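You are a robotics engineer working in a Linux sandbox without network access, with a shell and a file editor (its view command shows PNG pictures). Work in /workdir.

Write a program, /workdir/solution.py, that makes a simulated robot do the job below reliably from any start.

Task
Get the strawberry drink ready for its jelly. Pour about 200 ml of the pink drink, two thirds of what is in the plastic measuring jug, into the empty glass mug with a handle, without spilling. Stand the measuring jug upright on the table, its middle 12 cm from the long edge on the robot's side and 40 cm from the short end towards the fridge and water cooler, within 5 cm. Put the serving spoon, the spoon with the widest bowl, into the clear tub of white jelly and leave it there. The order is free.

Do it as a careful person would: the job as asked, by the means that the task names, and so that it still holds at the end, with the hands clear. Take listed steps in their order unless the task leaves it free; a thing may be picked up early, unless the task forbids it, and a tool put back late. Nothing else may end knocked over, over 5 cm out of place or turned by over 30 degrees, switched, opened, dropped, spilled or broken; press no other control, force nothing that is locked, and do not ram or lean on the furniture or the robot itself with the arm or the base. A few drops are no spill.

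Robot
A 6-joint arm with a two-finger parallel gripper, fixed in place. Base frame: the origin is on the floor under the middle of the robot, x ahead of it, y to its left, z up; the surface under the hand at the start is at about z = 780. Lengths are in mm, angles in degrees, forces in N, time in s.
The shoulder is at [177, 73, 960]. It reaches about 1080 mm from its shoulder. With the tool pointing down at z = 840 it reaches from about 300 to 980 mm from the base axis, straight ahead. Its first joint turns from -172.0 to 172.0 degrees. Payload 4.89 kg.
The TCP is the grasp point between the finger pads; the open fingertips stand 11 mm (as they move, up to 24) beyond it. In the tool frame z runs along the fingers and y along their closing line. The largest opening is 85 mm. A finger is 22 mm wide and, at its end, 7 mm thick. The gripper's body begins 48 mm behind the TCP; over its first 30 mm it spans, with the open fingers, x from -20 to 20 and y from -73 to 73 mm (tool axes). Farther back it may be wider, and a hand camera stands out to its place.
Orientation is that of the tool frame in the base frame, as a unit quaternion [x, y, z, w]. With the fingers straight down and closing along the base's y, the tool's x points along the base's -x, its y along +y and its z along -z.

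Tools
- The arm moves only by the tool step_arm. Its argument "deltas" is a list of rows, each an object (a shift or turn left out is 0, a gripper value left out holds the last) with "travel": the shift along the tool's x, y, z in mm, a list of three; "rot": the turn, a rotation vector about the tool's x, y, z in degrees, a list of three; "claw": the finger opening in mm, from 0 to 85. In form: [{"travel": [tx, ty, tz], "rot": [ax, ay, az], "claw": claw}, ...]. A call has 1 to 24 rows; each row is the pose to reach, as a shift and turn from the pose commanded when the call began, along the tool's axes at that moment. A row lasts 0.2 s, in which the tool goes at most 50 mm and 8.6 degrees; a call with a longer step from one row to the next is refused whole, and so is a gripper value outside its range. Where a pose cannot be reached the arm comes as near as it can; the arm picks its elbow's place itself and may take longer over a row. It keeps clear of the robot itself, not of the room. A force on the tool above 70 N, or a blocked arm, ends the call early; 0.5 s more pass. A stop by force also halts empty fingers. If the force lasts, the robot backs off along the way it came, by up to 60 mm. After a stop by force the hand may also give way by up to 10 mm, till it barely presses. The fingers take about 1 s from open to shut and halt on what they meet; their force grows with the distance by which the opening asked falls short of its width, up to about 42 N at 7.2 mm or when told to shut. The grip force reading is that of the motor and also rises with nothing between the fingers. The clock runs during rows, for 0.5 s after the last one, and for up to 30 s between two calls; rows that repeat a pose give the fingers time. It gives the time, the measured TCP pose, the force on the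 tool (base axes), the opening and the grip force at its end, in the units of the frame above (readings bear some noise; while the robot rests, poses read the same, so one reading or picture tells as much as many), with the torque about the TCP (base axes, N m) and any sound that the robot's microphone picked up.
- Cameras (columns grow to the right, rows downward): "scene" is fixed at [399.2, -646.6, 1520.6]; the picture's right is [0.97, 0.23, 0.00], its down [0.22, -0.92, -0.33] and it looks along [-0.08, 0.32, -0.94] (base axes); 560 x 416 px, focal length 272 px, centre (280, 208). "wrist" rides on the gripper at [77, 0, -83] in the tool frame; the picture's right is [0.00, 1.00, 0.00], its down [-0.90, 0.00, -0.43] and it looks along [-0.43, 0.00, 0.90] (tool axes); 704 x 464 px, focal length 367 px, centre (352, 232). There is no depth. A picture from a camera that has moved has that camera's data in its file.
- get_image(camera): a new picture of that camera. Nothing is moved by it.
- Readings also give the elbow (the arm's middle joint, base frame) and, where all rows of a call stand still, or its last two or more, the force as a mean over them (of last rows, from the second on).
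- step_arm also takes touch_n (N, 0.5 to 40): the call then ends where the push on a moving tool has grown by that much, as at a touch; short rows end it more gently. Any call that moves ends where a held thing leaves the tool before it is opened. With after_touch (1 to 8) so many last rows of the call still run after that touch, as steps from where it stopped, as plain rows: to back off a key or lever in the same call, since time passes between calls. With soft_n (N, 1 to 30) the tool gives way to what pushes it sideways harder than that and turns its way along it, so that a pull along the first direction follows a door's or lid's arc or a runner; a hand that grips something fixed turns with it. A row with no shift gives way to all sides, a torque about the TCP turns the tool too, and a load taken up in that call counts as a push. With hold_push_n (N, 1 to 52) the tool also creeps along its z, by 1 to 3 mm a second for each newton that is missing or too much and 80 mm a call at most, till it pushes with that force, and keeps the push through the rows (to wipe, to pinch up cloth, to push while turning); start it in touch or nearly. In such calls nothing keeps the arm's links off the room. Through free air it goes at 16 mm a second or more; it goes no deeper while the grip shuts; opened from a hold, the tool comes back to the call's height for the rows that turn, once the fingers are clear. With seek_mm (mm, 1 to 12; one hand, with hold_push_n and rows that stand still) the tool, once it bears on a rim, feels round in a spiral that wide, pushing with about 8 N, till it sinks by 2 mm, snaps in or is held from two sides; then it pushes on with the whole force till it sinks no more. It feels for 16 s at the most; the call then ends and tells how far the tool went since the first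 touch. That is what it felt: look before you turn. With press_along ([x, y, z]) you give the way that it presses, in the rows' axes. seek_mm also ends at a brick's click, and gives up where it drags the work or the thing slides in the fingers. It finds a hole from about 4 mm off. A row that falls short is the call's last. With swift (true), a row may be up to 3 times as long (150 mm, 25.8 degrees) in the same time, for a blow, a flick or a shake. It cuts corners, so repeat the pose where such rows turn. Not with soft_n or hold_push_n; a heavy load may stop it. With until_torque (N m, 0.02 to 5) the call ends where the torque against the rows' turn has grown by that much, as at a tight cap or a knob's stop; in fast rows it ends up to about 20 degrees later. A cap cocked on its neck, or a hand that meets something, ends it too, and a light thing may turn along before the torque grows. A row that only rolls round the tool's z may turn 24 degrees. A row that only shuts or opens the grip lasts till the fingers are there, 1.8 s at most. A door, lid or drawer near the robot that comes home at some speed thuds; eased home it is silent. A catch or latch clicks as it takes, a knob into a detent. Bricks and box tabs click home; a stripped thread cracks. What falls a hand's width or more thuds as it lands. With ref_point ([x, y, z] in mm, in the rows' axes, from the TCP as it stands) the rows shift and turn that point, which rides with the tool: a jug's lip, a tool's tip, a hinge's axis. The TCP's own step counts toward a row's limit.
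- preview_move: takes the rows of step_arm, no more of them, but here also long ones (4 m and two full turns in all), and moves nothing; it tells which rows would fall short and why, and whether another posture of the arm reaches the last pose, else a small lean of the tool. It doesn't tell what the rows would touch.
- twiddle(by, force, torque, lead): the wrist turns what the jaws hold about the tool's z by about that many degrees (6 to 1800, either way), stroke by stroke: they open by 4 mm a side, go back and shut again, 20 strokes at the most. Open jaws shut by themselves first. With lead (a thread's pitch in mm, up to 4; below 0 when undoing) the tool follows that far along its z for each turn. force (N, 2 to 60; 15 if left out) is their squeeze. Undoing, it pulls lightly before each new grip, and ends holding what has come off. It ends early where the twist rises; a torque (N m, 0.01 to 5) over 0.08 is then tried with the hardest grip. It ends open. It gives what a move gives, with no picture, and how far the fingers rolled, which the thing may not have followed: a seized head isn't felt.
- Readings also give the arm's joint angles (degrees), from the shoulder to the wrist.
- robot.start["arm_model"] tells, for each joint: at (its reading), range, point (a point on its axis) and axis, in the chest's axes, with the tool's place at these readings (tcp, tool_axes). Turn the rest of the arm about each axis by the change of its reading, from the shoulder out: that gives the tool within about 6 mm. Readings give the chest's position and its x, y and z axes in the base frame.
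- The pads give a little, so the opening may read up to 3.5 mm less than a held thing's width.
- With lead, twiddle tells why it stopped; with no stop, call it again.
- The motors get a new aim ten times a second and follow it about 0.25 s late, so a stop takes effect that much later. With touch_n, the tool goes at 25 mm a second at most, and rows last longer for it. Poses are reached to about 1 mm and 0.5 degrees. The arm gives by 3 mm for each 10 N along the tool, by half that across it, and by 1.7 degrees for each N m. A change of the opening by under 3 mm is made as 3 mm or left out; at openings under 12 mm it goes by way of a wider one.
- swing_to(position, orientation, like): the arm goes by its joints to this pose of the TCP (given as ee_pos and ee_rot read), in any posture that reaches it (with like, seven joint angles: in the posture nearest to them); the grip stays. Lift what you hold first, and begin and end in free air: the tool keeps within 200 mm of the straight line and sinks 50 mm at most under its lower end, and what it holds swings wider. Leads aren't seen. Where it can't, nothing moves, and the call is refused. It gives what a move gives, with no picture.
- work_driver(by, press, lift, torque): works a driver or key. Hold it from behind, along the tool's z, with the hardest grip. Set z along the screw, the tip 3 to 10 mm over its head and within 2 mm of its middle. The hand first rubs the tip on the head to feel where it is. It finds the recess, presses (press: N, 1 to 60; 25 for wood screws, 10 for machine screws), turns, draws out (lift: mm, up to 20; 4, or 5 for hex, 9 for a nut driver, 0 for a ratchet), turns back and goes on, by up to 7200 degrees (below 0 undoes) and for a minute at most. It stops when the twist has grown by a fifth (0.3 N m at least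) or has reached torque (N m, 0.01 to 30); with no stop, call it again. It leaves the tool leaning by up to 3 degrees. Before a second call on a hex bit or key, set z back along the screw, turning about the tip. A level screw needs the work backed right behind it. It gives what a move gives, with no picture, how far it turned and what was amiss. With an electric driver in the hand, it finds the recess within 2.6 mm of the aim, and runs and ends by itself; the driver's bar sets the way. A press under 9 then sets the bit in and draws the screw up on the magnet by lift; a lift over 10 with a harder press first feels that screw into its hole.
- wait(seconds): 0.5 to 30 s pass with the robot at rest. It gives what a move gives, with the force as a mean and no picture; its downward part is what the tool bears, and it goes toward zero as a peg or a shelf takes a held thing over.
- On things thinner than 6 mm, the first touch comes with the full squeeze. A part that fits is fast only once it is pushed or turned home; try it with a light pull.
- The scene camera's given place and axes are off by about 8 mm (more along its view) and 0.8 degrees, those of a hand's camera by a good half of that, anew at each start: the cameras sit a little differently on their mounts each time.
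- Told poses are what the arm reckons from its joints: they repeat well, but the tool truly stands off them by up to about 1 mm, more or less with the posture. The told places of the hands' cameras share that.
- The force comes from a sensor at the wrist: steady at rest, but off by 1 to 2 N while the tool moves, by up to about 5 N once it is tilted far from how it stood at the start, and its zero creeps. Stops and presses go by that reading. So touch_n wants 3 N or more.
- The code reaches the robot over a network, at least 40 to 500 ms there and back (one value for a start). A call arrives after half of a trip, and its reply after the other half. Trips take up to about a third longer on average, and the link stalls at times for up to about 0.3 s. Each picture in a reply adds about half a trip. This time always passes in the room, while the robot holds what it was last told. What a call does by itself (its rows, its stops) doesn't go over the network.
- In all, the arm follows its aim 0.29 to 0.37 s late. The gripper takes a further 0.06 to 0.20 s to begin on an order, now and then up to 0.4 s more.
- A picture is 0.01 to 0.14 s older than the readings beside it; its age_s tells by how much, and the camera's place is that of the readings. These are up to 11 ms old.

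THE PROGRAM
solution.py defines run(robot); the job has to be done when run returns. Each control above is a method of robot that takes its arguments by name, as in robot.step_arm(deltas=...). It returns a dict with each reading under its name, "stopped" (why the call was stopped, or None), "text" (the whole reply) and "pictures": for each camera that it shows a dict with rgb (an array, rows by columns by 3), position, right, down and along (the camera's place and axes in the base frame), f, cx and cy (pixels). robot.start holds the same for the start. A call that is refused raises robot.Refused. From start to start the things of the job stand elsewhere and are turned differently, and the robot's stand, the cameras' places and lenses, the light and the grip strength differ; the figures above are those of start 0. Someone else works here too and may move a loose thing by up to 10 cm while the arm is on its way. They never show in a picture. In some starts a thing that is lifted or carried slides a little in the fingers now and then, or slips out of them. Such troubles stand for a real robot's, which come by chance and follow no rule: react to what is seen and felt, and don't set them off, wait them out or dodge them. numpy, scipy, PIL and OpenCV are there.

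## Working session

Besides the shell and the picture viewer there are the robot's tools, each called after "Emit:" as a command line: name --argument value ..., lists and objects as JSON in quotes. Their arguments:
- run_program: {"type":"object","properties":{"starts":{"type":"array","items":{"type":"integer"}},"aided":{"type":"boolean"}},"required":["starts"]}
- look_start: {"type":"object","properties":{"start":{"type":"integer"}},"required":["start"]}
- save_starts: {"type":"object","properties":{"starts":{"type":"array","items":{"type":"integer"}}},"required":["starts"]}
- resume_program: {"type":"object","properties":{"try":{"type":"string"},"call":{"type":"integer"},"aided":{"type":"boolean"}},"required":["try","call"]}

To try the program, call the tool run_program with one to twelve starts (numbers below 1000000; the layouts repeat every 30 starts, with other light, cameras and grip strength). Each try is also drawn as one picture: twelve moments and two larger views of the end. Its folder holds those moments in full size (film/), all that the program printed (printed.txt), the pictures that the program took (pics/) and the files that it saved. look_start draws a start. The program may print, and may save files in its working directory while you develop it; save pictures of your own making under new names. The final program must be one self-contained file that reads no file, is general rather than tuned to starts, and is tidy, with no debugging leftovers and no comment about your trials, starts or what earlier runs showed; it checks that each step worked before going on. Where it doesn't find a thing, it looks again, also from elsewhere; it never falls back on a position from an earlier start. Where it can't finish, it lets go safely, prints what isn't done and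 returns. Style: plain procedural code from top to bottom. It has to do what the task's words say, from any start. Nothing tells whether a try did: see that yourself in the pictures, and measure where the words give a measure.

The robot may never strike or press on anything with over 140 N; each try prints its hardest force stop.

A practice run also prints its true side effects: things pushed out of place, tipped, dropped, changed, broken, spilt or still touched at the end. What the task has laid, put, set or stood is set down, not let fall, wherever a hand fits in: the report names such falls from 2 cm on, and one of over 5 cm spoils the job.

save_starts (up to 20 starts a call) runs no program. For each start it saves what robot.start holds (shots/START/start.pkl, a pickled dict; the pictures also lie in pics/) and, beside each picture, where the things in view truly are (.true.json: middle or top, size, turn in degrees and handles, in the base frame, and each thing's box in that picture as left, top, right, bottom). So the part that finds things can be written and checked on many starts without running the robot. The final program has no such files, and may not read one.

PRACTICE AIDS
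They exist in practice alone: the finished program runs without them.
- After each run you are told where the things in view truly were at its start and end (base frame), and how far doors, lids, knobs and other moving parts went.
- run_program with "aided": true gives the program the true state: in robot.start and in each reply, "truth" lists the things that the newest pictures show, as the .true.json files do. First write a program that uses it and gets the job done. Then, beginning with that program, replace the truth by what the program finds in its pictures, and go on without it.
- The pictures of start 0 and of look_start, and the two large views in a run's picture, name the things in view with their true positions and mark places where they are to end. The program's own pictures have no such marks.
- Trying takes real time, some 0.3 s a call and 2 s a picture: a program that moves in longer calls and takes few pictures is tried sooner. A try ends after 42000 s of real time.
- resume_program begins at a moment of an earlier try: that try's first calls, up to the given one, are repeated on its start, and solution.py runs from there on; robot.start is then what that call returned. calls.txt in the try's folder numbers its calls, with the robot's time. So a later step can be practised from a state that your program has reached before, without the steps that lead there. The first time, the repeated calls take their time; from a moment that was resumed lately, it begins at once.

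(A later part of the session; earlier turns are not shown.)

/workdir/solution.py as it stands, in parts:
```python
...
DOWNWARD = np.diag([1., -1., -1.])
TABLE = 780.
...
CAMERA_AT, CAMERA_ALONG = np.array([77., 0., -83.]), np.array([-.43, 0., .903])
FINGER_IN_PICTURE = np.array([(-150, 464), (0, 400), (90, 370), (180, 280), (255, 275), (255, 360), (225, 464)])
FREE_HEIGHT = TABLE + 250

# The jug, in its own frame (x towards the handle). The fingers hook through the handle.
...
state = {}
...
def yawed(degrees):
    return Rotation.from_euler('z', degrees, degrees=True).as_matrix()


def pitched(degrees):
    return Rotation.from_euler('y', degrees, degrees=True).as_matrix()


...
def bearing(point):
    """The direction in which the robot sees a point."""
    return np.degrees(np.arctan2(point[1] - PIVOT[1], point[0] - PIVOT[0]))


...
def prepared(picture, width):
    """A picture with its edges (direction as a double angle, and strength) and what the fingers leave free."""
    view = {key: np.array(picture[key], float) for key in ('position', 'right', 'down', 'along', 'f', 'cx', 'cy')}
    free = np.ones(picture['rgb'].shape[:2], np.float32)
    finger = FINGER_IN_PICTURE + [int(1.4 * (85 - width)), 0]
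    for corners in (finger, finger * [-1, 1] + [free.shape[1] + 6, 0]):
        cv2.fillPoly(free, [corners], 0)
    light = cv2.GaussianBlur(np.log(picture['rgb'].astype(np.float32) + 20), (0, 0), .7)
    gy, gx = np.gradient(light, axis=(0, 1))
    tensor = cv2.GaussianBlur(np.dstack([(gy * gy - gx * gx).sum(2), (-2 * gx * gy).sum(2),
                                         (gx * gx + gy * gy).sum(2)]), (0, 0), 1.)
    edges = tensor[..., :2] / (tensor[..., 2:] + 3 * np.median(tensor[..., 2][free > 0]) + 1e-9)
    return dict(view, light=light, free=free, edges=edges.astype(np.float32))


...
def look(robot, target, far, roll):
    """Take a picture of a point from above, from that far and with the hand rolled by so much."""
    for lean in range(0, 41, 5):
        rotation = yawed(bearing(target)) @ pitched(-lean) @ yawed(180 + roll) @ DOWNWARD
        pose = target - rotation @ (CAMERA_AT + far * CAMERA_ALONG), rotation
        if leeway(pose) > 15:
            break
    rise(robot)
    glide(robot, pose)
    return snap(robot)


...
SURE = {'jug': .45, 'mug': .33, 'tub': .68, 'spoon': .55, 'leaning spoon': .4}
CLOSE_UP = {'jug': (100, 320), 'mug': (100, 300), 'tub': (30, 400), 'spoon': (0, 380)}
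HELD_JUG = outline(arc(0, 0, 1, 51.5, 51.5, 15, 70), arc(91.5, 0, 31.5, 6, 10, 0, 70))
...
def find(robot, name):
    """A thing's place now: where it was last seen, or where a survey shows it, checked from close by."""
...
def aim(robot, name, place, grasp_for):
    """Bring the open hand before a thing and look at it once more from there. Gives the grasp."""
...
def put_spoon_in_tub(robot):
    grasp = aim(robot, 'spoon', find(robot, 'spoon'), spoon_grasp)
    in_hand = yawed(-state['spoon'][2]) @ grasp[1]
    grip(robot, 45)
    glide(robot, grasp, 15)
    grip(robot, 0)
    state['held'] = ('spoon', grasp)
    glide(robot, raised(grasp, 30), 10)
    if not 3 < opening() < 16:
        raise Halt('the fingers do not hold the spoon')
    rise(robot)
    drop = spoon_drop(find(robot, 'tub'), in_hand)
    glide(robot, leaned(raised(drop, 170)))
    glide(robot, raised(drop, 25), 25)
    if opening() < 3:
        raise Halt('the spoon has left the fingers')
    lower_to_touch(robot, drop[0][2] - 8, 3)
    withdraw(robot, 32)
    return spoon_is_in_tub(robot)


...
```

View /workdir/runs/026_start0/film.png

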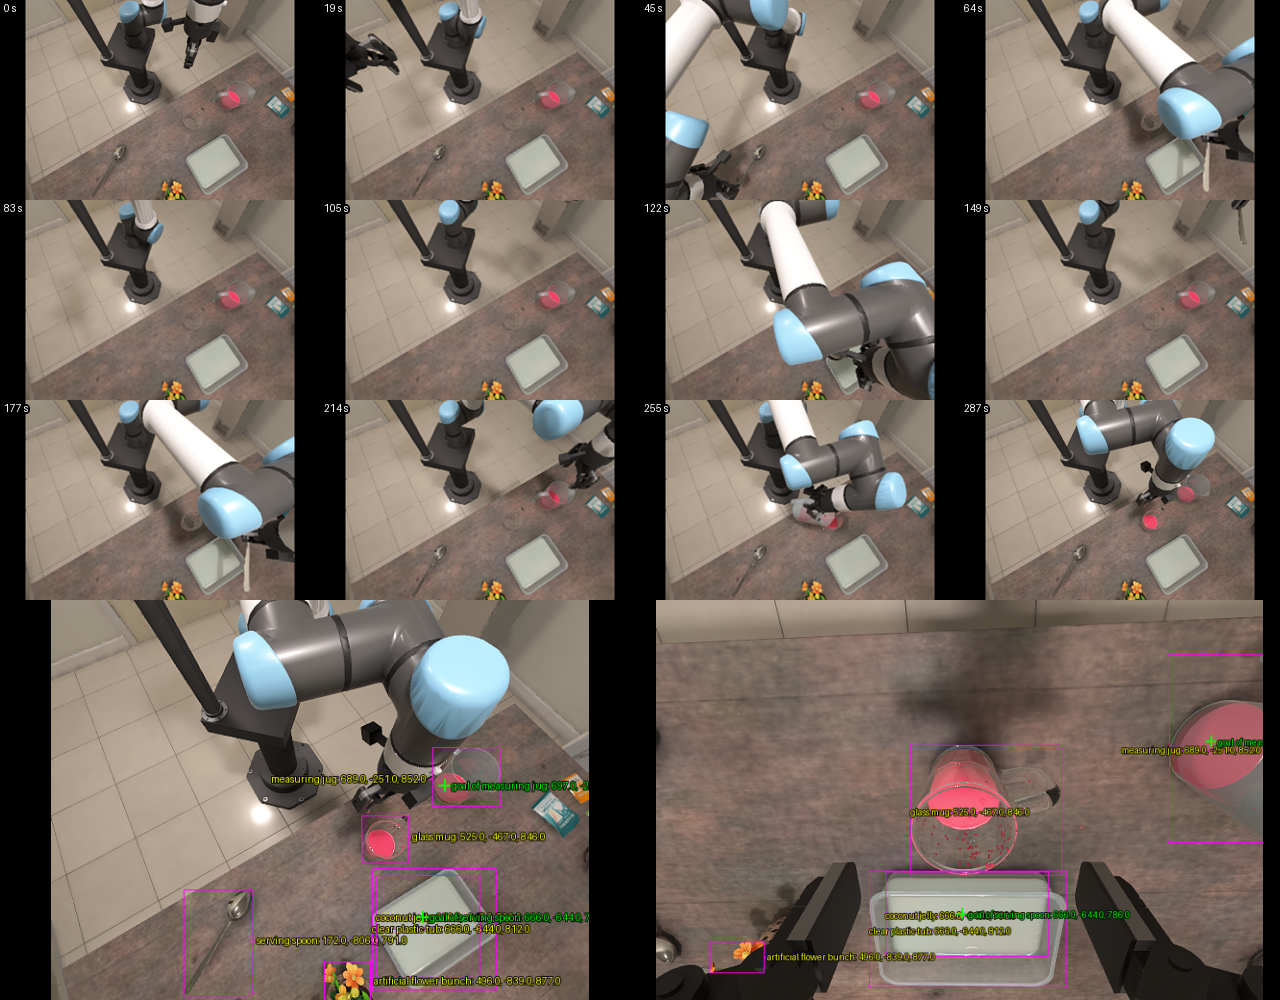

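```bash
cd /workdir && ls runs/026_start0/pics | head -100 | tr '\n' ' '; cat dev/mont.py
```

```text
000_scene.json 000_scene.png 000_wrist.json 000_wrist.png 002_wrist.json 002_wrist.png 005_wrist.json 005_wrist.png 007_wrist.json 007_wrist.png 010_wrist.json 010_wrist.png 012_wrist.json 012_wrist.png 015_wrist.json 015_wrist.png 017_wrist.json 017_wrist.png 020_wrist.json 020_wrist.png 022_wrist.json 022_wrist.png 025_wrist.json 025_wrist.png 027_wrist.json 027_wrist.png 031_wrist.json 031_wrist.png 041_wrist.json 041_wrist.png 043_wrist.json 043_wrist.png 045_wrist.json 045_wrist.png 048_wrist.json 048_wrist.png 050_wrist.json 050_wrist.png 053_wrist.json 053_wrist.png 056_wrist.json 056_wrist.png 058_wrist.json 058_wrist.png 061_wrist.json 061_wrist.png 063_wrist.json 063_wrist.png 066_wrist.json 066_wrist.png 068_wrist.json 068_wrist.png 071_wrist.json 071_wrist.png 074_wrist.json 074_wrist.png 076_wrist.json 076_wrist.png 078_wrist.json 078_wrist.png 081_wrist.json 081_wrist.png 083_wrist.json 083_wrist.png 085_wrist.json 085_wrist.png 088_wrist.json 088_wrist.png 090_wrist.json 090_wrist.png 093_wrist.json 093_wrist.png 095_wrist.json 095_wrist.png 098_wrist.json 098_wrist.png 100_wrist.json 100_wrist.png 103_wrist.json 103_wrist.png 106_wrist.json 106_wrist.png 108_wrist.json 108_wrist.png 110_wrist.json 110_wrist.png 112_wrist.json 112_wrist.png 115_wrist.json 115_wrist.png 117_wrist.json 117_wrist.png 128_wrist.json 128_wrist.png 130_wrist.json 130_wrist.png 133_wrist.json 133_wrist.png 135_wrist.json 135_wrist.png import sys,cv2,numpy as np
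def mont(ims,cols,out,scale=1.0,labels=None):
    ims=[cv2.imread(i) if isinstance(i,str) else i for i in ims]
    h=max(i.shape[0] for i in ims);w=max(i.shape[1] for i in ims)
    rows=(len(ims)+cols-1)//cols
    M=np.zeros((rows*h,cols*w,3),np.uint8)
    for k,i in enumerate(ims):
        i=i.copy()
        if i.ndim==2: i=cv2.cvtColor(i,cv2.COLOR_GRAY2BGR)
        if labels: cv2.putText(i,str(labels[k]),(4,18),0,0.6,(0,255,255),2)
        M[k//cols*h:k//cols*h+i.shape[0],k%cols*w:k%cols*w+i.shape[1]]=i
    if scale!=1: M=cv2.resize(M,None,fx=scale,fy=scale,interpolation=cv2.INTER_AREA if scale<1 else cv2.INTER_CUBIC)
    cv2.imwrite(out,M)
if __name__=='__main__':
    mont(sys.argv[4:],int(sys.argv[2]),sys.argv[1],float(sys.argv[3]),labels=[a.split('/')[-1][:12] for a in sys.argv[4:]])
```

```bash
cd /workdir && P=runs/026_start0/pics; python3 dev/mont.py view/a.png 2 0.9 $P/031_wrist.png $P/041_wrist.png $P/043_wrist.png $P/135_wrist.png
```

```text
(no output)
```

View /workdir/view/a.png

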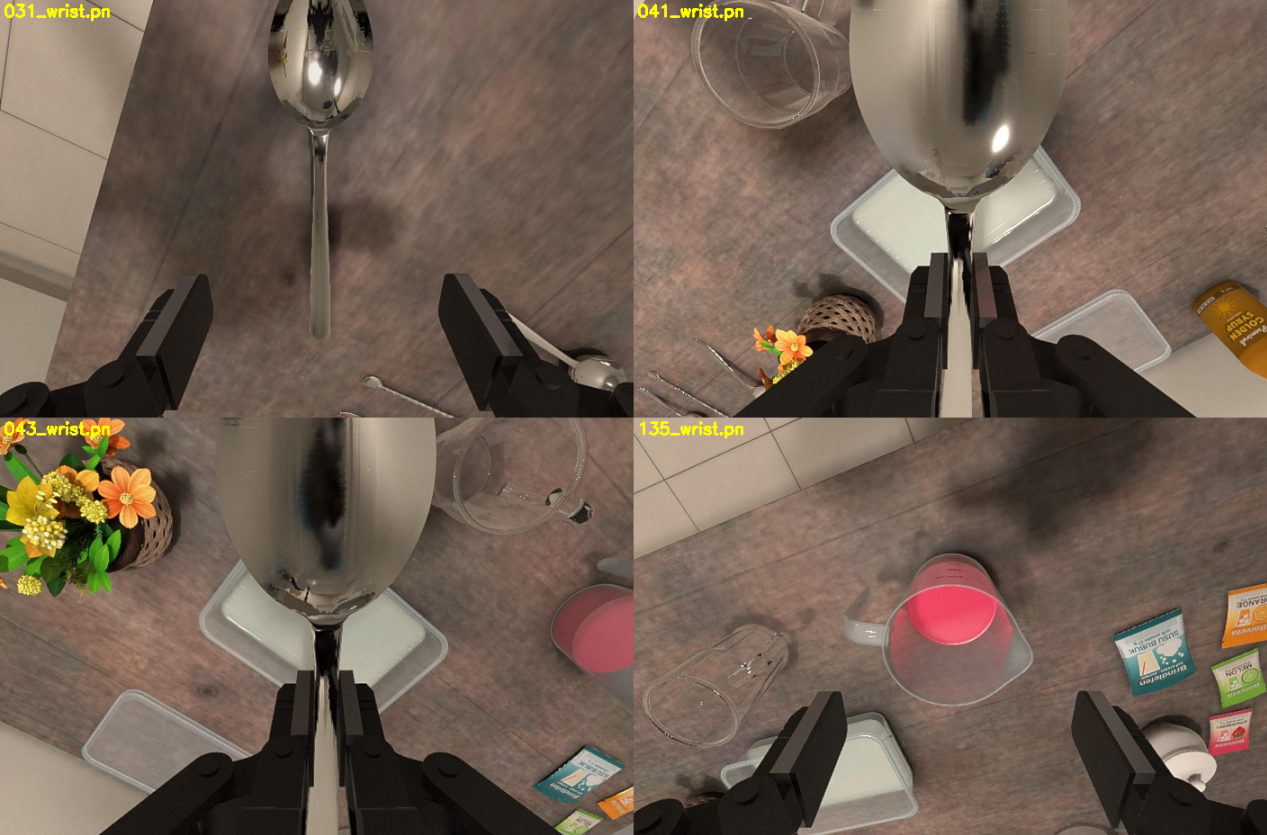

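```bash
cd /workdir && python3 - <<'E'
s=open('solution.py').read()
s=s.replace("""FREE_HEIGHT = TABLE + 250
""","""SPOON_IN_PICTURE = np.array([(235, 0), (490, 0), (470, 130), (400, 235), (380, 300), (340, 300), (320, 235), (250, 130)])
FREE_HEIGHT = TABLE + 250
""")
s=s.replace("""        cv2.fillPoly(free, [corners], 0)
""","""        cv2.fillPoly(free, [corners], 0)
    if width < 16:
        cv2.fillPoly(free, [SPOON_IN_PICTURE], 0)
""")
s=s.replace("""    \"\"\"Take a picture of a point from above, from that far and with the hand rolled by so much.\"\"\"
    for lean in range(0, 41, 5):
        rotation = yawed(bearing(target)) @ pitched(-lean) @ yawed(180 + roll) @ DOWNWARD
        pose = target - rotation @ (CAMERA_AT + far * CAMERA_ALONG), rotation
""","""    \"\"\"Take a picture of a point from above, from that far, with the hand rolled by so much and past what it holds.\"\"\"
    aside = np.array([0, .58 * np.sign(roll) * bool(state['held']), 0])
    for lean in range(0, 41, 5):
        rotation = yawed(bearing(target)) @ pitched(-lean) @ yawed(180 + roll) @ DOWNWARD
        pose = target - rotation @ (CAMERA_AT + far * (CAMERA_ALONG + aside)), rotation
""")
s=s.replace("'tub': (30, 400)","'tub': (30, 430)")
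s=s.replace("""    grasp = aim(robot, 'spoon', find(robot, 'spoon'), spoon_grasp)
""","""    find(robot, 'tub')
    grasp = aim(robot, 'spoon', find(robot, 'spoon'), spoon_grasp)
""")
open('solution.py','w').write(s)
import importlib,sys
import solution as S, numpy as np
t=np.array([700.,0,810])
for roll in (40,-40):
    R=S.yawed(0)@S.yawed(180+roll)@S.DOWNWARD
    print(roll,t-R@(S.CAMERA_AT+430*(S.CAMERA_ALONG+np.array([0,.58*np.sign(roll),0]))), t-R@(S.CAMERA_AT+430*(S.CAMERA_ALONG)))
E
```

```text
40 [ 777.65503444 -260.4082672  1115.29      ] [ 617.34380459  -69.35678309 1115.29      ]
-40 [ 777.65503444  260.4082672  1115.29      ] [ 617.34380459   69.35678309 1115.29      ]
```

```bash
cd /workdir && sed -i "s/aside = np.array(\[0, .58 \* np.sign(roll)/aside = np.array([0, -.58 * np.sign(roll)/" solution.py && grep -n "aside" solution.py
```

```text
255:    aside = np.array([0, -.58 * np.sign(roll) * bool(state['held']), 0])
258:        pose = target - rotation @ (CAMERA_AT + far * (CAMERA_ALONG + aside)), rotation
```

Emit:
run_program --starts '[0,2,8]'

```text
start 0: the program ran to its end; ended at 229 s after 111 calls; force stops 0; side effects: none; picture: runs/027_start0/film.png
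truly, at the start (base frame, mm): measuring jug middle [700.0, -307.0, 852.0], turned -163.0 degrees; glass mug middle [525.0, -467.0, 846.0], turned 59.0 degrees; table front strip top [442.0, -513.0, 780.0], turned -135.0 degrees; serving spoon middle [170.0, -806.0, 791.0], turned 74.0 degrees; clear plastic tub middle [666.0, -644.0, 812.0], turned 43.0 degrees
truly, at the end (base frame, mm): measuring jug middle [688.0, -252.0, 852.0], turned 135.0 degrees; glass mug middle [525.0, -467.0, 846.0], turned 59.0 degrees; table front strip top [442.0, -513.0, 780.0], turned -135.0 degrees; serving spoon middle [624.0, -652.0, 832.0], turned 45.0 degrees; clear plastic tub middle [666.0, -644.0, 812.0], turned 43.0 degrees; coconut jelly middle [667.0, -645.0, 790.0]; artificial flower bunch middle [496.0, -839.0, 877.0], turned -135.0 degrees
truly, parts that move: dial turns from 0 (shut) to 355 (open) degrees: 0 at the start, 0 to 0 on the way, 0 at the end
DEBUG goal [ 692.77006235 -254.44458768  135.13843011] (np.float64(0.8154372351683485), np.float64(0.7405073644801582)) [-1.64057275 -2.2587105  -4.50396145 -0.20530076 -0.57522209  0.18547398]
DEBUG seen mug 0.53 [ 516.5 -488.     1.7] n=2 t=34.9
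DEBUG seen tub 0.82 [ 667.8 -644.2   42.7] n=2 t=43.3
DEBUG seen spoon 0.72 [ 172.1 -805.9   74.1] n=2 t=54.1
DEBUG seen spoon 0.74 [ 172.1 -805.7   74. ] n=1 t=59.5
put_spoon_in_tub: the fingers do not hold the spoon
DEBUG seen tub 0.82 [ 667.8 -644.1   42.6] n=2 t=82.4
DEBUG seen spoon 0.68 [  91.  -851.8   49.7] n=2 t=90.2
DEBUG seen spoon 0.67 [  92.8 -849.5   49.6] n=2 t=95.8
DEBUG seen spoon 0.60 [  94.6 -848.1   49.5] n=1 t=101.9
DEBUG seen tub 0.84 [ 667.6 -643.6   42.8] n=2 t=119.3
DEBUG seen tub 0.77 [ 668.1 -644.2   42.7] n=2 t=145.6
DEBUG seen leaning spoon 0.75 [ 688.  -589.7   45.1] n=2 t=145.6
DEBUG seen mug 0.55 [ 516.6 -487.8    2.6] n=2 t=151.8
DEBUG seen jug 0.74 [ 716.4 -301.6  197.2] n=2 t=159.8
DEBUG seen jug 0.77 [ 718.2 -301.8  196.7] n=1 t=165.2
DEBUG hold 0.93 sag -2.3 w 20.8 f 32.5
DEBUG hold 0.70 sag -2.2 w 20.8 f 33.4
DEBUG seen mug 0.65 [ 514.  -483.3    0.9] n=1 t=179.0
DEBUG mug [ 514.01867317 -483.31655526    0.88935998] [ 516.57518573 -487.81293013    2.55065585] 0.6482348651916674
DEBUG hold 0.55 sag -2.5 w 20.8 f 33.0
DEBUG gauge 298 fall 0.096
DEBUG pour to 75.90814814814817 43
DEBUG hold 0.49 sag -2.6 w 20.8 f 33.1
DEBUG gauge 100 fall 0.071
DEBUG seen jug 0.73 [ 702.  -263.1  134.8] n=2 t=225.4
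DEBUG pink 0.78058577 0.16801143

start 2: the program ran to its end; ended at 413 s after 163 calls; force stops 0; side effects: measuring jug tipped; spilled 208 ml or g; glass mug was pushed out of place; something was spilt; picture: runs/027_start2/film.png
truly, at the start (base frame, mm): measuring jug middle [719.0, -114.0, 852.0], turned 51.0 degrees; glass mug middle [410.0, -359.0, 846.0], turned 44.0 degrees; table front strip top [442.0, -442.0, 780.0], turned -135.0 degrees; serving spoon middle [440.0, -608.0, 791.0], turned 55.0 degrees; clear plastic tub middle [715.0, -612.0, 812.0], turned 38.0 degrees
truly, at the end (base frame, mm): measuring jug middle [595.0, -191.0, 828.0], turned -138.0 degrees; glass mug middle [368.0, -398.0, 846.0], turned 66.0 degrees; table front strip top [442.0, -442.0, 780.0], turned -135.0 degrees; serving spoon middle [678.0, -619.0, 831.0], turned 39.0 degrees; clear plastic tub middle [715.0, -612.0, 812.0], turned 38.0 degrees; sugar bowl lid middle [1107.0, -307.0, 856.0], turned -115.0 degrees; milk powder sachet middle [997.0, -191.0, 786.0], turned -127.0 degrees; milk powder sachet tear strip middle [1043.0, -225.0, 784.0], turned -127.0 degrees; sugar bowl middle [1107.0, -307.0, 812.0], turned -115.0 degrees; orange drink sachet tear strip middle [1094.0, -124.0, 784.0], turned -141.0 degrees; melon drink sachet middle [1130.0, -171.0, 784.0], turned -124.0 degrees; orange drink sachet middle [1068.0, -92.0, 784.0], turned -141.0 degrees; melon drink sachet tear strip middle [1165.0, -194.0, 784.0], turned -124.0 degrees; strawberry drink sachet middle [1192.0, -250.0, 784.0], turned -138.0 degrees; ramekin middle [1195.0, -403.0, 803.0], turned -135.0 degrees; strawberry drink sachet tear strip middle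 [1220.0, -281.0, 784.0], turned -138.0 degrees
truly, parts that move: golden syrup bottle flip lid turns from 0 (shut) to 150 (open) degrees: -0 at the start, -0 to -0 on the way, -0 at the end
DEBUG goal [ 695.37783674 -183.89944148  135.12290611] (np.float64(0.7212853070757097), np.float64(0.6490399818451904)) [-0.17710513  2.5163536   6.63892533 -0.18322073  0.30735749  0.03823496]
DEBUG seen mug 0.55 [ 395.9 -375.8   -7.1] n=2 t=44.8
DEBUG seen tub 0.84 [ 715.9 -612.5   39. ] n=2 t=56.1
DEBUG seen spoon 0.77 [ 441.5 -608.3   55.2] n=2 t=67.6
DEBUG seen spoon 0.69 [ 441.9 -607.9   55. ] n=1 t=76.0
DEBUG seen tub 0.84 [ 716.9 -613.    38.4] n=2 t=96.7
DEBUG seen tub 0.80 [ 716.8 -613.    37.9] n=2 t=128.2
DEBUG seen leaning spoon 0.78 [ 748.1 -565.2   39.2] n=2 t=128.2
DEBUG seen mug 0.54 [ 395.9 -375.9   -3.9] n=2 t=137.7
DEBUG seen jug 0.66 [ 711.3 -127.    50.6] n=2 t=148.4
DEBUG seen jug 0.76 [ 710.8 -127.8   50.8] n=1 t=155.0
DEBUG hold 0.79 sag -0.6 w 20.7 f 11.6
DEBUG hold 0.62 sag -2.2 w 20.7 f 12.1
DEBUG seen mug 0.68 [ 396.8 -375.     0.8] n=1 t=175.6
DEBUG mug [ 396.76615087 -375.01757389    0.83375127] [ 395.87083724 -375.85945836   -3.85345328] 0.6773461030297038
DEBUG hold 0.54 sag -1.1 w 20.7 f 12.0
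DEBUG gauge 301 fall 0.140
DEBUG pour to 74.36111111111113 41
DEBUG hold -0.05 sag -2.6 w 20.3 f 12.2
serve_drink: the jug has slid in the fingers
DEBUG seen mug 0.64 [ 395.9 -376.2   -3.7] n=2 t=231.1
DEBUG seen jug 0.71 [ 699.5 -193.7  137.8] n=2 t=239.9
DEBUG seen jug 0.65 [ 700.  -193.8  138.2] n=1 t=244.5
DEBUG hold 0.79 sag -1.9 w 20.7 f 14.6
DEBUG hold -0.00 sag 0.2 w 22.8 f 20.6
serve_drink: the jug has slid in the fingers
DEBUG seen mug 0.63 [ 360.1 -423.2    3.5] n=2 t=291.9
DEBUG seen mug 0.64 [ 3.622e+02 -4.201e+02 -4.000e-01] n=2 t=298.9
DEBUG seen jug 0.16 [ 607.8 -180.6   -6.2] n=2 t=308.0
DEBUG seen jug 0.24 [ 6.34e+02 -2.68e+01 -1.00e-01] n=2 t=316.2
DEBUG seen jug 0.23 [ 6.34e+02 -2.75e+01 -4.00e-01] n=2 t=323.1
DEBUG seen jug 0.23 [1014.9 -282.2  361.1] n=2 t=410.0
serve_drink: the jug was not found
Not done: the drink is not in the mug.
Not done: the jug was not seen at its place.

start 8: the program ran to its end; ended at 346 s after 156 calls; force stops 0; side effects: none; picture: runs/027_start8/film.png
truly, at the start (base frame, mm): measuring jug middle [651.0, -293.0, 852.0], turned 27.0 degrees; glass mug middle [502.0, -394.0, 846.0], turned -61.0 degrees; table front strip top [442.0, -442.0, 780.0], turned -135.0 degrees; serving spoon middle [112.0, -679.0, 791.0], turned -119.0 degrees; clear plastic tub middle [814.0, -632.0, 812.0], turned 45.0 degrees
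truly, at the end (base frame, mm): measuring jug middle [691.0, -181.0, 852.0], turned 135.0 degrees; glass mug middle [502.0, -394.0, 846.0], turned -61.0 degrees; table front strip top [442.0, -442.0, 780.0], turned -135.0 degrees; serving spoon middle [212.0, -556.0, 790.0], turned -132.0 degrees; clear plastic tub middle [814.0, -632.0, 812.0], turned 45.0 degrees
truly, parts that move: golden syrup bottle flip lid turns from 0 (shut) to 150 (open) degrees: -0 at the start, -0 to -0 on the way, -0 at the end
DEBUG goal [ 694.28643094 -184.2192268   135.22206571] (np.float64(0.7117002538705747), np.float64(0.591558593657745)) [ 0.31314576  6.39573651 -7.69914814  0.25119413  0.17874312 -0.48127184]
DEBUG seen mug 0.49 [ 495.  -373.2   -1.5] n=2 t=40.0
DEBUG seen tub 0.83 [ 814.7 -631.9   44.9] n=2 t=49.9
DEBUG seen spoon 0.68 [ 113.1 -679.3  241.6] n=2 t=61.4
DEBUG seen spoon 0.73 [ 114.  -679.7  240.7] n=1 t=67.7
put_spoon_in_tub: stopped in row 8: the held thing left the tool; the commanded pose is now the measured one
DEBUG seen tub 0.83 [ 814.8 -631.7   44.9] n=2 t=91.9
DEBUG seen spoon 0.42 [ 196.2 -565.5  220.2] n=2 t=101.3
DEBUG seen spoon 0.42 [ 196.8 -564.8  220.3] n=2 t=109.3
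DEBUG seen spoon 0.35 [ 780.7 -571.8  232.4] n=2 t=118.9
DEBUG seen spoon 0.50 [ 862.6 -738.4   50.3] n=2 t=126.9
DEBUG seen spoon 0.60 [ 215.3 -549.9  224.5] n=2 t=175.9
DEBUG seen spoon 0.51 [ 225.9 -543.9  228.7] n=1 t=180.3
put_spoon_in_tub: the spoon is not where it was
DEBUG seen tub 0.83 [ 814.9 -631.7   45. ] n=2 t=196.1
DEBUG seen spoon 0.58 [ 215.9 -549.2  224.5] n=2 t=205.0
DEBUG seen spoon 0.53 [ 224.7 -545.2  228.9] n=1 t=209.4
put_spoon_in_tub: the spoon is not where it was
DEBUG seen tub 0.83 [ 815.1 -631.8   44.9] n=2 t=225.2
DEBUG seen spoon 0.58 [ 215.6 -549.5  224.6] n=2 t=234.1
DEBUG seen spoon 0.51 [ 226.2 -543.6  228.7] n=1 t=238.6
put_spoon_in_tub: the spoon is not where it was
DEBUG seen mug 0.47 [ 4.950e+02 -3.735e+02  1.000e-01] n=2 t=253.6
DEBUG seen jug 0.61 [ 639.3 -299.7   26.9] n=2 t=261.7
DEBUG seen jug 0.73 [ 640.  -301.    26.9] n=1 t=267.7
DEBUG hold 0.80 sag 1.5 w 20.4 f 25.1
DEBUG hold 0.55 sag -0.2 w 20.4 f 24.8
DEBUG seen mug 0.47 [ 4.952e+02 -3.729e+02  2.000e-01] n=1 t=284.2
DEBUG mug [ 4.95158809e+02 -3.72897720e+02  1.77231412e-01] [ 4.94986479e+02 -3.73523360e+02  8.70128741e-02] 0.46898153943423015
DEBUG hold 0.60 sag 0.8 w 20.4 f 25.0
DEBUG gauge 306 fall 0.160
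DEBUG pour to 72.2466666666667 40
DEBUG hold 0.59 sag 0.7 w 20.4 f 25.3
DEBUG gauge 122 fall 0.103
DEBUG pour to 73.0760393313668 36
DEBUG hold 0.56 sag 0.6 w 20.4 f 25.5
DEBUG gauge 107 fall 0.090
DEBUG seen jug 0.71 [ 704.  -191.3  135.6] n=2 t=341.9
Not done: the serving spoon was not seen in the tub.
DEBUG pink 0.7352009 0.035000324
```

View /workdir/runs/027_start2/film.png

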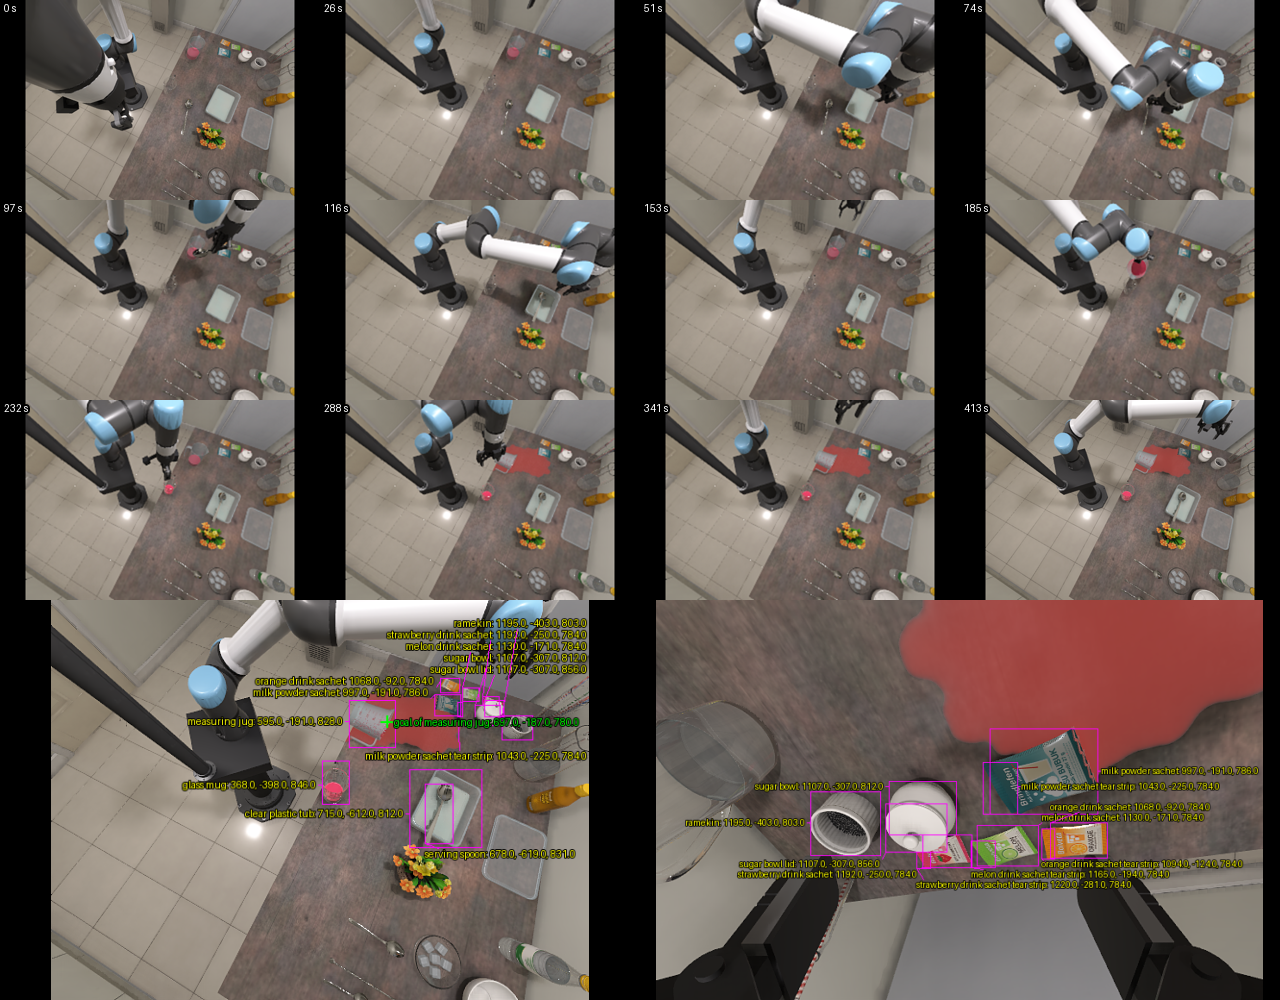

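```bash
cd /workdir; cut -c1-200 runs/027_start2/calls.txt | sed -n 68,125p; ls runs/027_start2/pics/*.png | xargs -n1 basename | tr '\n' ' '
```

```text
68 176.1 s get_image
69 179.3 s step_arm
70 184.8 s step_arm
71 185.3 s get_image
72 191.6 s step_arm
73 196.1 s step_arm
74 196.6 s get_image
75 202.8 s step_arm
76 207.7 s step_arm
77 211.0 s step_arm
78 213.6 s step_arm
79 215.2 s step_arm
80 217.1 s step_arm
81 219.6 s step_arm
82 221.1 s step_arm
83 223.0 s step_arm
84 226.2 s step_arm
85 226.7 s get_image
86 231.1 s step_arm
87 231.6 s get_image
88 235.2 s step_arm
89 235.7 s get_image
90 239.9 s step_arm
91 240.4 s get_image
92 242.8 s step_arm
93 244.5 s step_arm
94 245.0 s get_image
95 247.4 s step_arm
96 250.0 s step_arm
97 251.9 s step_arm
98 254.4 s step_arm
99 254.9 s get_image
100 259.2 s step_arm
101 264.0 s step_arm
102 264.5 s get_image
103 269.6 s step_arm
104 272.9 s step_arm
105 274.7 s step_arm
106 276.2 s step_arm
107 278.2 s step_arm
108 280.7 s step_arm
109 282.2 s step_arm
110 284.1 s step_arm
111 287.2 s step_arm
112 287.7 s get_image
113 291.9 s step_arm
114 292.4 s get_image
115 294.2 s step_arm
116 294.8 s get_image
117 298.9 s step_arm
118 299.4 s get_image
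119 303.3 s step_arm
120 303.8 s get_image
121 308.0 s step_arm
122 308.5 s get_image
123 311.6 s step_arm
124 312.1 s get_image
125 316.2 s step_arm
000_scene.png 000_wrist.png 003_wrist.png 005_wrist.png 008_wrist.png 011_wrist.png 013_wrist.png 016_wrist.png 018_wrist.png 021_wrist.png 023_wrist.png 027_wrist.png 029_wrist.png 033_wrist.png 035_wrist.png 040_wrist.png 050_wrist.png 053_wrist.png 066_wrist.png 068_wrist.png 071_wrist.png 073_wrist.png 076_wrist.png 078_wrist.png 082_wrist.png 088_wrist.png 092_wrist.png 095_wrist.png 100_wrist.png 113_wrist.png 115_wrist.png 118_wrist.png 120_wrist.png 124_wrist.png 129_wrist.png 133_wrist.png 144_wrist.png 147_wrist.png 149_wrist.png 151_wrist.png 154_wrist.png 156_wrist.png 158_wrist.png 160_wrist.png 162_wrist.png 165_wrist.png 167_wrist.png 169_wrist.png 171_wrist.png 174_wrist.png 176_wrist.png 178_wrist.png 180_wrist.png 183_wrist.png 185_wrist.png 187_wrist.png 189_wrist.png 192_wrist.png 194_wrist.png 196_wrist.png 198_wrist.png 201_wrist.png 
```

```bash
cd /workdir && P=runs/027_start2/pics; python3 dev/mont.py view/a.png 3 0.65 $P/088_wrist.png $P/092_wrist.png $P/095_wrist.png $P/100_wrist.png $P/113_wrist.png $P/120_wrist.png $P/124_wrist.png $P/129_wrist.png $P/133_wrist.png
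```

```text
(no output)
```

View /workdir/view/a.png

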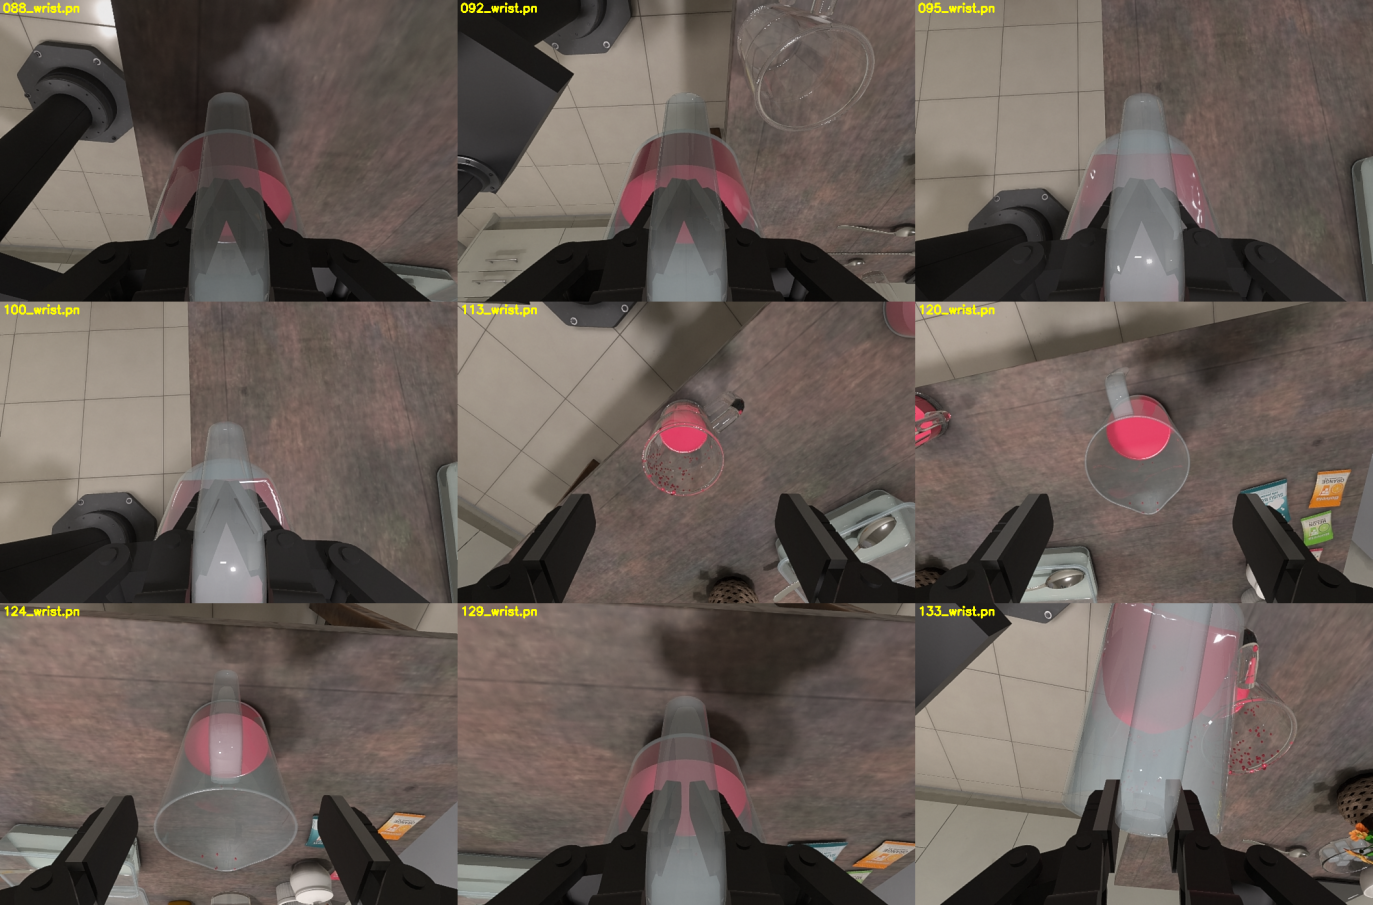

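```bash
cd /workdir && ls runs/027_start8 runs/027_start8/film; ls runs/027_start8/pics/*.png | xargs -n1 basename | tr '\n' ' '; echo; sed -n 28,52p runs/027_start8/calls.txt | tr '\n' ';'; echo; ls runs/027_start0/pics/*.png | xargs -n1 basename | tr '\n' ' '; sed -n 26,46p runs/027_start0/calls.txt | tr '\n' ';'
```

```text
runs/027_start8:
calls.txt
film
film.png
pics
printed.txt
solution.py

runs/027_start8/film:
00_0s.png
01_20s.png
02_46s.png
03_73s.png
04_97s.png
05_121s.png
06_152s.png
07_183s.png
08_217s.png
09_258s.png
10_303s.png
11_346s.png
000_scene.png 000_wrist.png 002_wrist.png 005_wrist.png 008_wrist.png 010_wrist.png 013_wrist.png 015_wrist.png 018_wrist.png 021_wrist.png 023_wrist.png 026_wrist.png 028_wrist.png 031_wrist.png 033_wrist.png 037_wrist.png 049_wrist.png 051_wrist.png 054_wrist.png 056_wrist.png 059_wrist.png 061_wrist.png 064_wrist.png 066_wrist.png 069_wrist.png 072_wrist.png 078_wrist.png 080_wrist.png 083_wrist.png 085_wrist.png 088_wrist.png 090_wrist.png 093_wrist.png 096_wrist.png 098_wrist.png 101_wrist.png 108_wrist.png 111_wrist.png 113_wrist.png 116_wrist.png 119_wrist.png 126_wrist.png 128_wrist.png 131_wrist.png 133_wrist.png 136_wrist.png 143_wrist.png 145_wrist.png 148_wrist.png 150_wrist.png 153_wrist.png 159_wrist.png 162_wrist.png 166_wrist.png 170_wrist.png 173_wrist.png 184_wrist.png 187_wrist.png 189_wrist.png 
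28 67.7 s step_arm;29 68.0 s get_image;30 70.1 s step_arm;31 72.9 s step_arm;32 75.0 s step_arm;33 76.9 s step_arm;34 79.5 s step_arm;35 81.8 s step_arm;36 84.2 s step_arm;37 87.8 s step_arm;38 88.1 s get_image;39 91.9 s step_arm;40 92.1 s get_image;41 97.2 s step_arm;42 97.5 s get_image;43 101.3 s step_arm;44 101.5 s get_image;45 105.2 s step_arm;46 105.4 s get_image;47 109.3 s step_arm;48 109.5 s get_image;49 114.8 s step_arm;50 115.0 s get_image;51 118.9 s step_arm;52 119.1 s get_image;
000_scene.png 000_wrist.png 002_wrist.png 005_wrist.png 007_wrist.png 010_wrist.png 012_wrist.png 015_wrist.png 017_wrist.png 020_wrist.png 022_wrist.png 025_wrist.png 027_wrist.png 030_wrist.png 032_wrist.png 036_wrist.png 049_wrist.png 052_wrist.png 054_wrist.png 057_wrist.png 059_wrist.png 062_wrist.png 066_wrist.png 075_wrist.png 077_wrist.png 089_wrist.png 091_wrist.png 093_wrist.png 096_wrist.png 098_wrist.png 100_wrist.png 104_wrist.png 110_wrist.png 114_wrist.png 117_wrist.png 121_wrist.png 133_wrist.png 136_wrist.png 138_wrist.png 26 54.1 s get_image;27 57.6 s step_arm;28 59.5 s step_arm;29 59.6 s get_image;30 61.5 s step_arm;31 64.0 s step_arm;32 65.8 s step_arm;33 67.3 s step_arm;34 69.1 s step_arm;35 71.3 s step_arm;36 73.0 s step_arm;37 74.6 s step_arm;38 78.7 s step_arm;39 78.8 s get_image;40 82.4 s step_arm;41 82.5 s get_image;42 86.5 s step_arm;43 86.5 s get_image;44 90.2 s step_arm;45 90.2 s get_image;46 92.1 s step_arm;
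```

View /workdir/runs/027_start8/film.png

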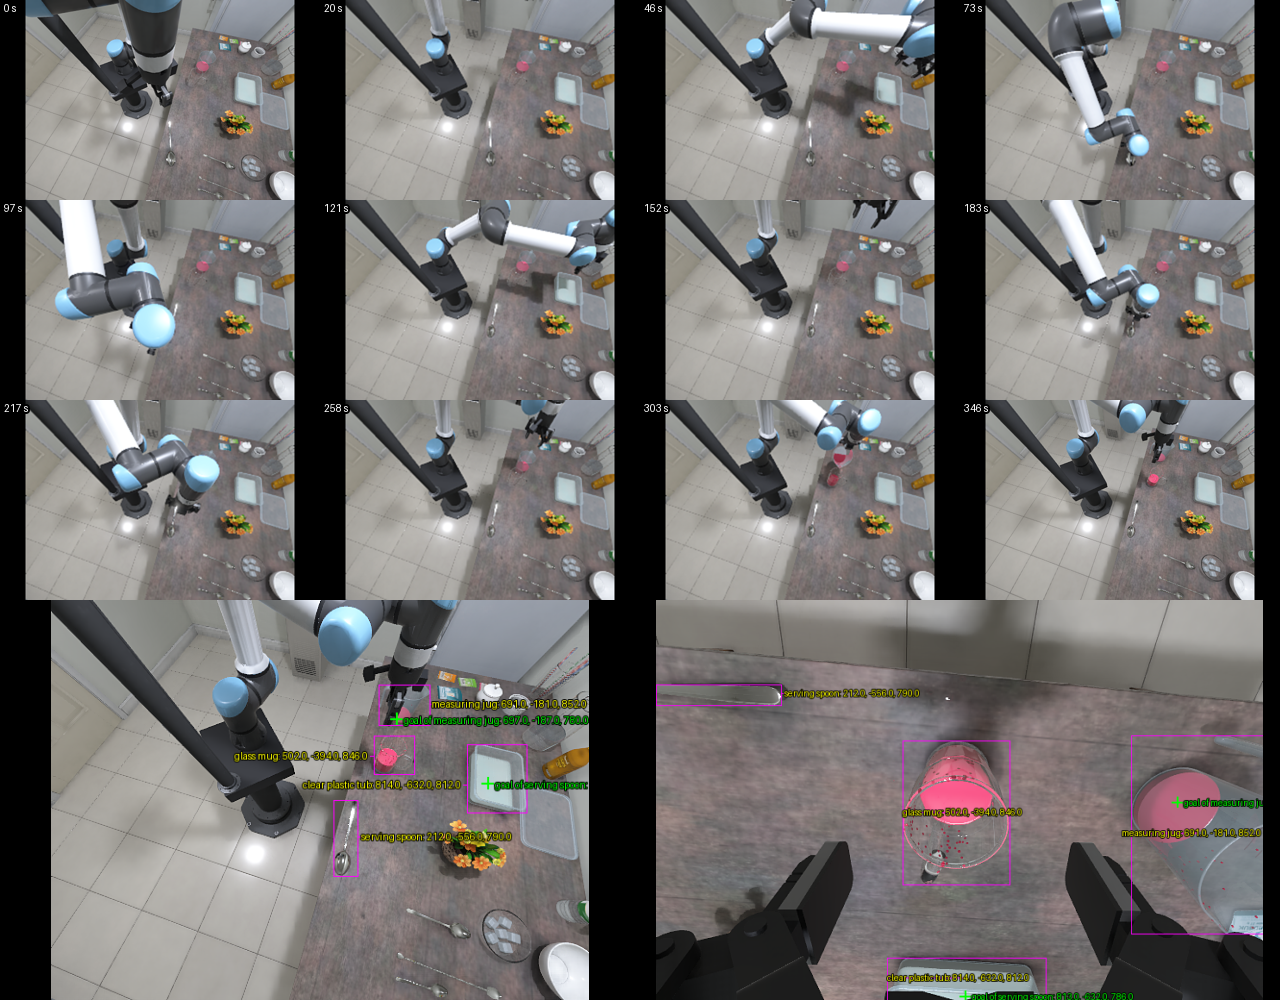

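```bash
cd /workdir && P=runs/027_start8/pics; Q=runs/027_start0/pics; python3 dev/mont.py view/a.png 3 0.65 $P/037_wrist.png $P/054_wrist.png $P/056_wrist.png $P/096_wrist.png $P/101_wrist.png $Q/036_wrist.png $Q/054_wrist.png $Q/066_wrist.png $Q/089_wrist.png
```

```text
(no output)
```

View /workdir/view/a.png

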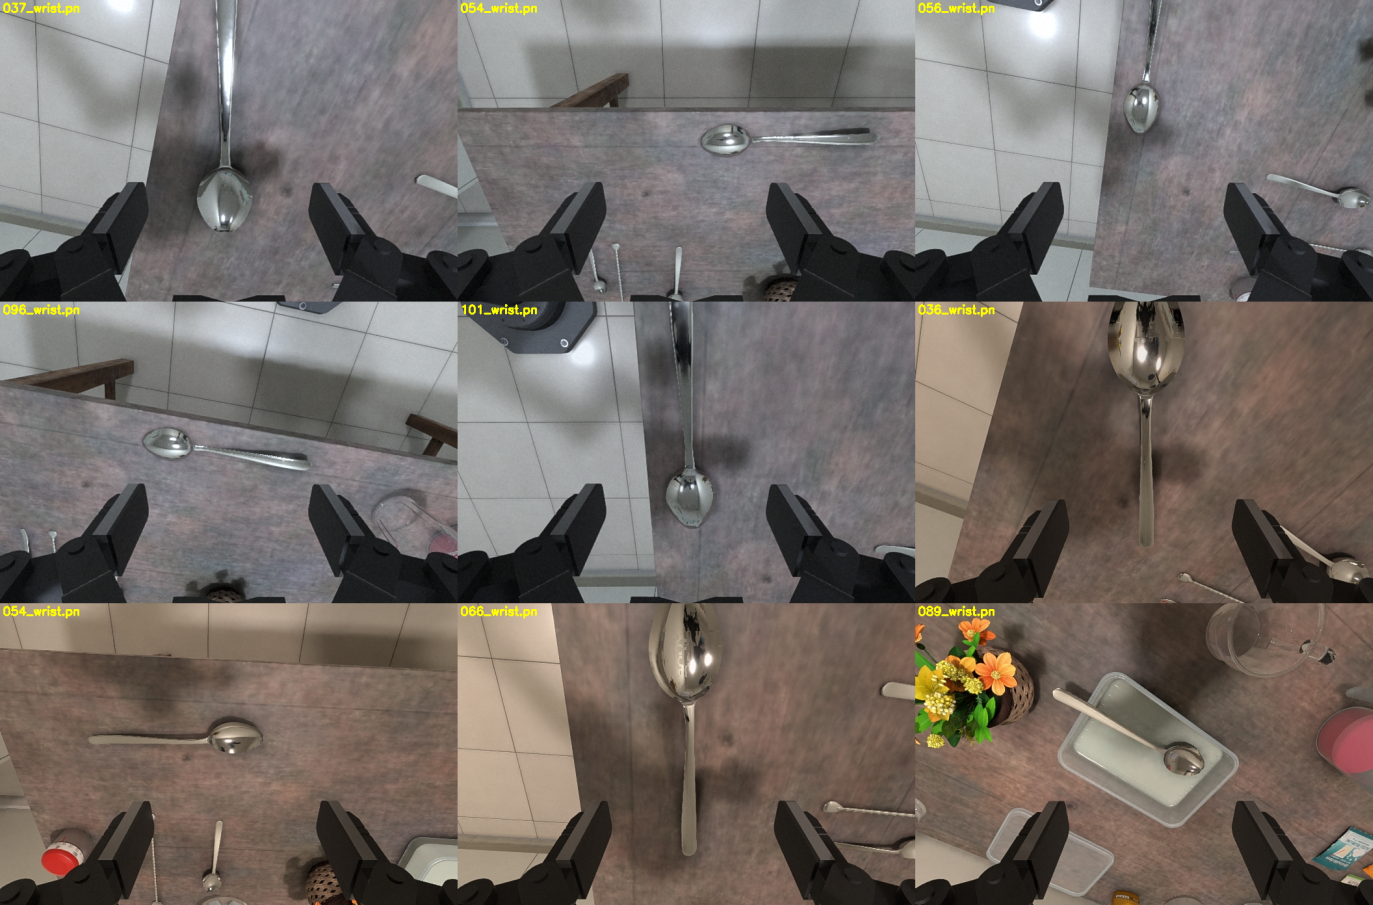

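```bash
cd /workdir && ls runs | tr '\n' ' '; echo; for d in runs/01[0-6]_*; do echo "== $d $(wc -l < $d/printed.txt)"; done | tr '\n' ' '
```

```text
002_start0 003_start0 004_start0 005_start1 006_start0 006_start1 007_start0 007_start1 008_start1 008_start2 008_start3 008_start4 008_start5 008_start6 009_start1 009_start4 010_start1 010_start2 010_start3 010_start5 011_start0 011_start4 012_start0 013_start0 014_start0 015_start0 016_start0 017_start0 018_start0 019_start0 020_start0 021_start0 022_start0 023_start0 025_start30 025_start31 025_start32 025_start33 025_start35 025_start37 025_start38 025_start40 025_start42 025_start45 025_start47 025_start49 026_start0 027_start0 027_start2 027_start8 
== runs/010_start1 19 == runs/010_start2 6 == runs/010_start3 31 == runs/010_start5 31 == runs/011_start0 27 == runs/011_start4 27 == runs/012_start0 0 == runs/013_start0 2 == runs/014_start0 2 == runs/015_start0 2 == runs/016_start0 2 
```

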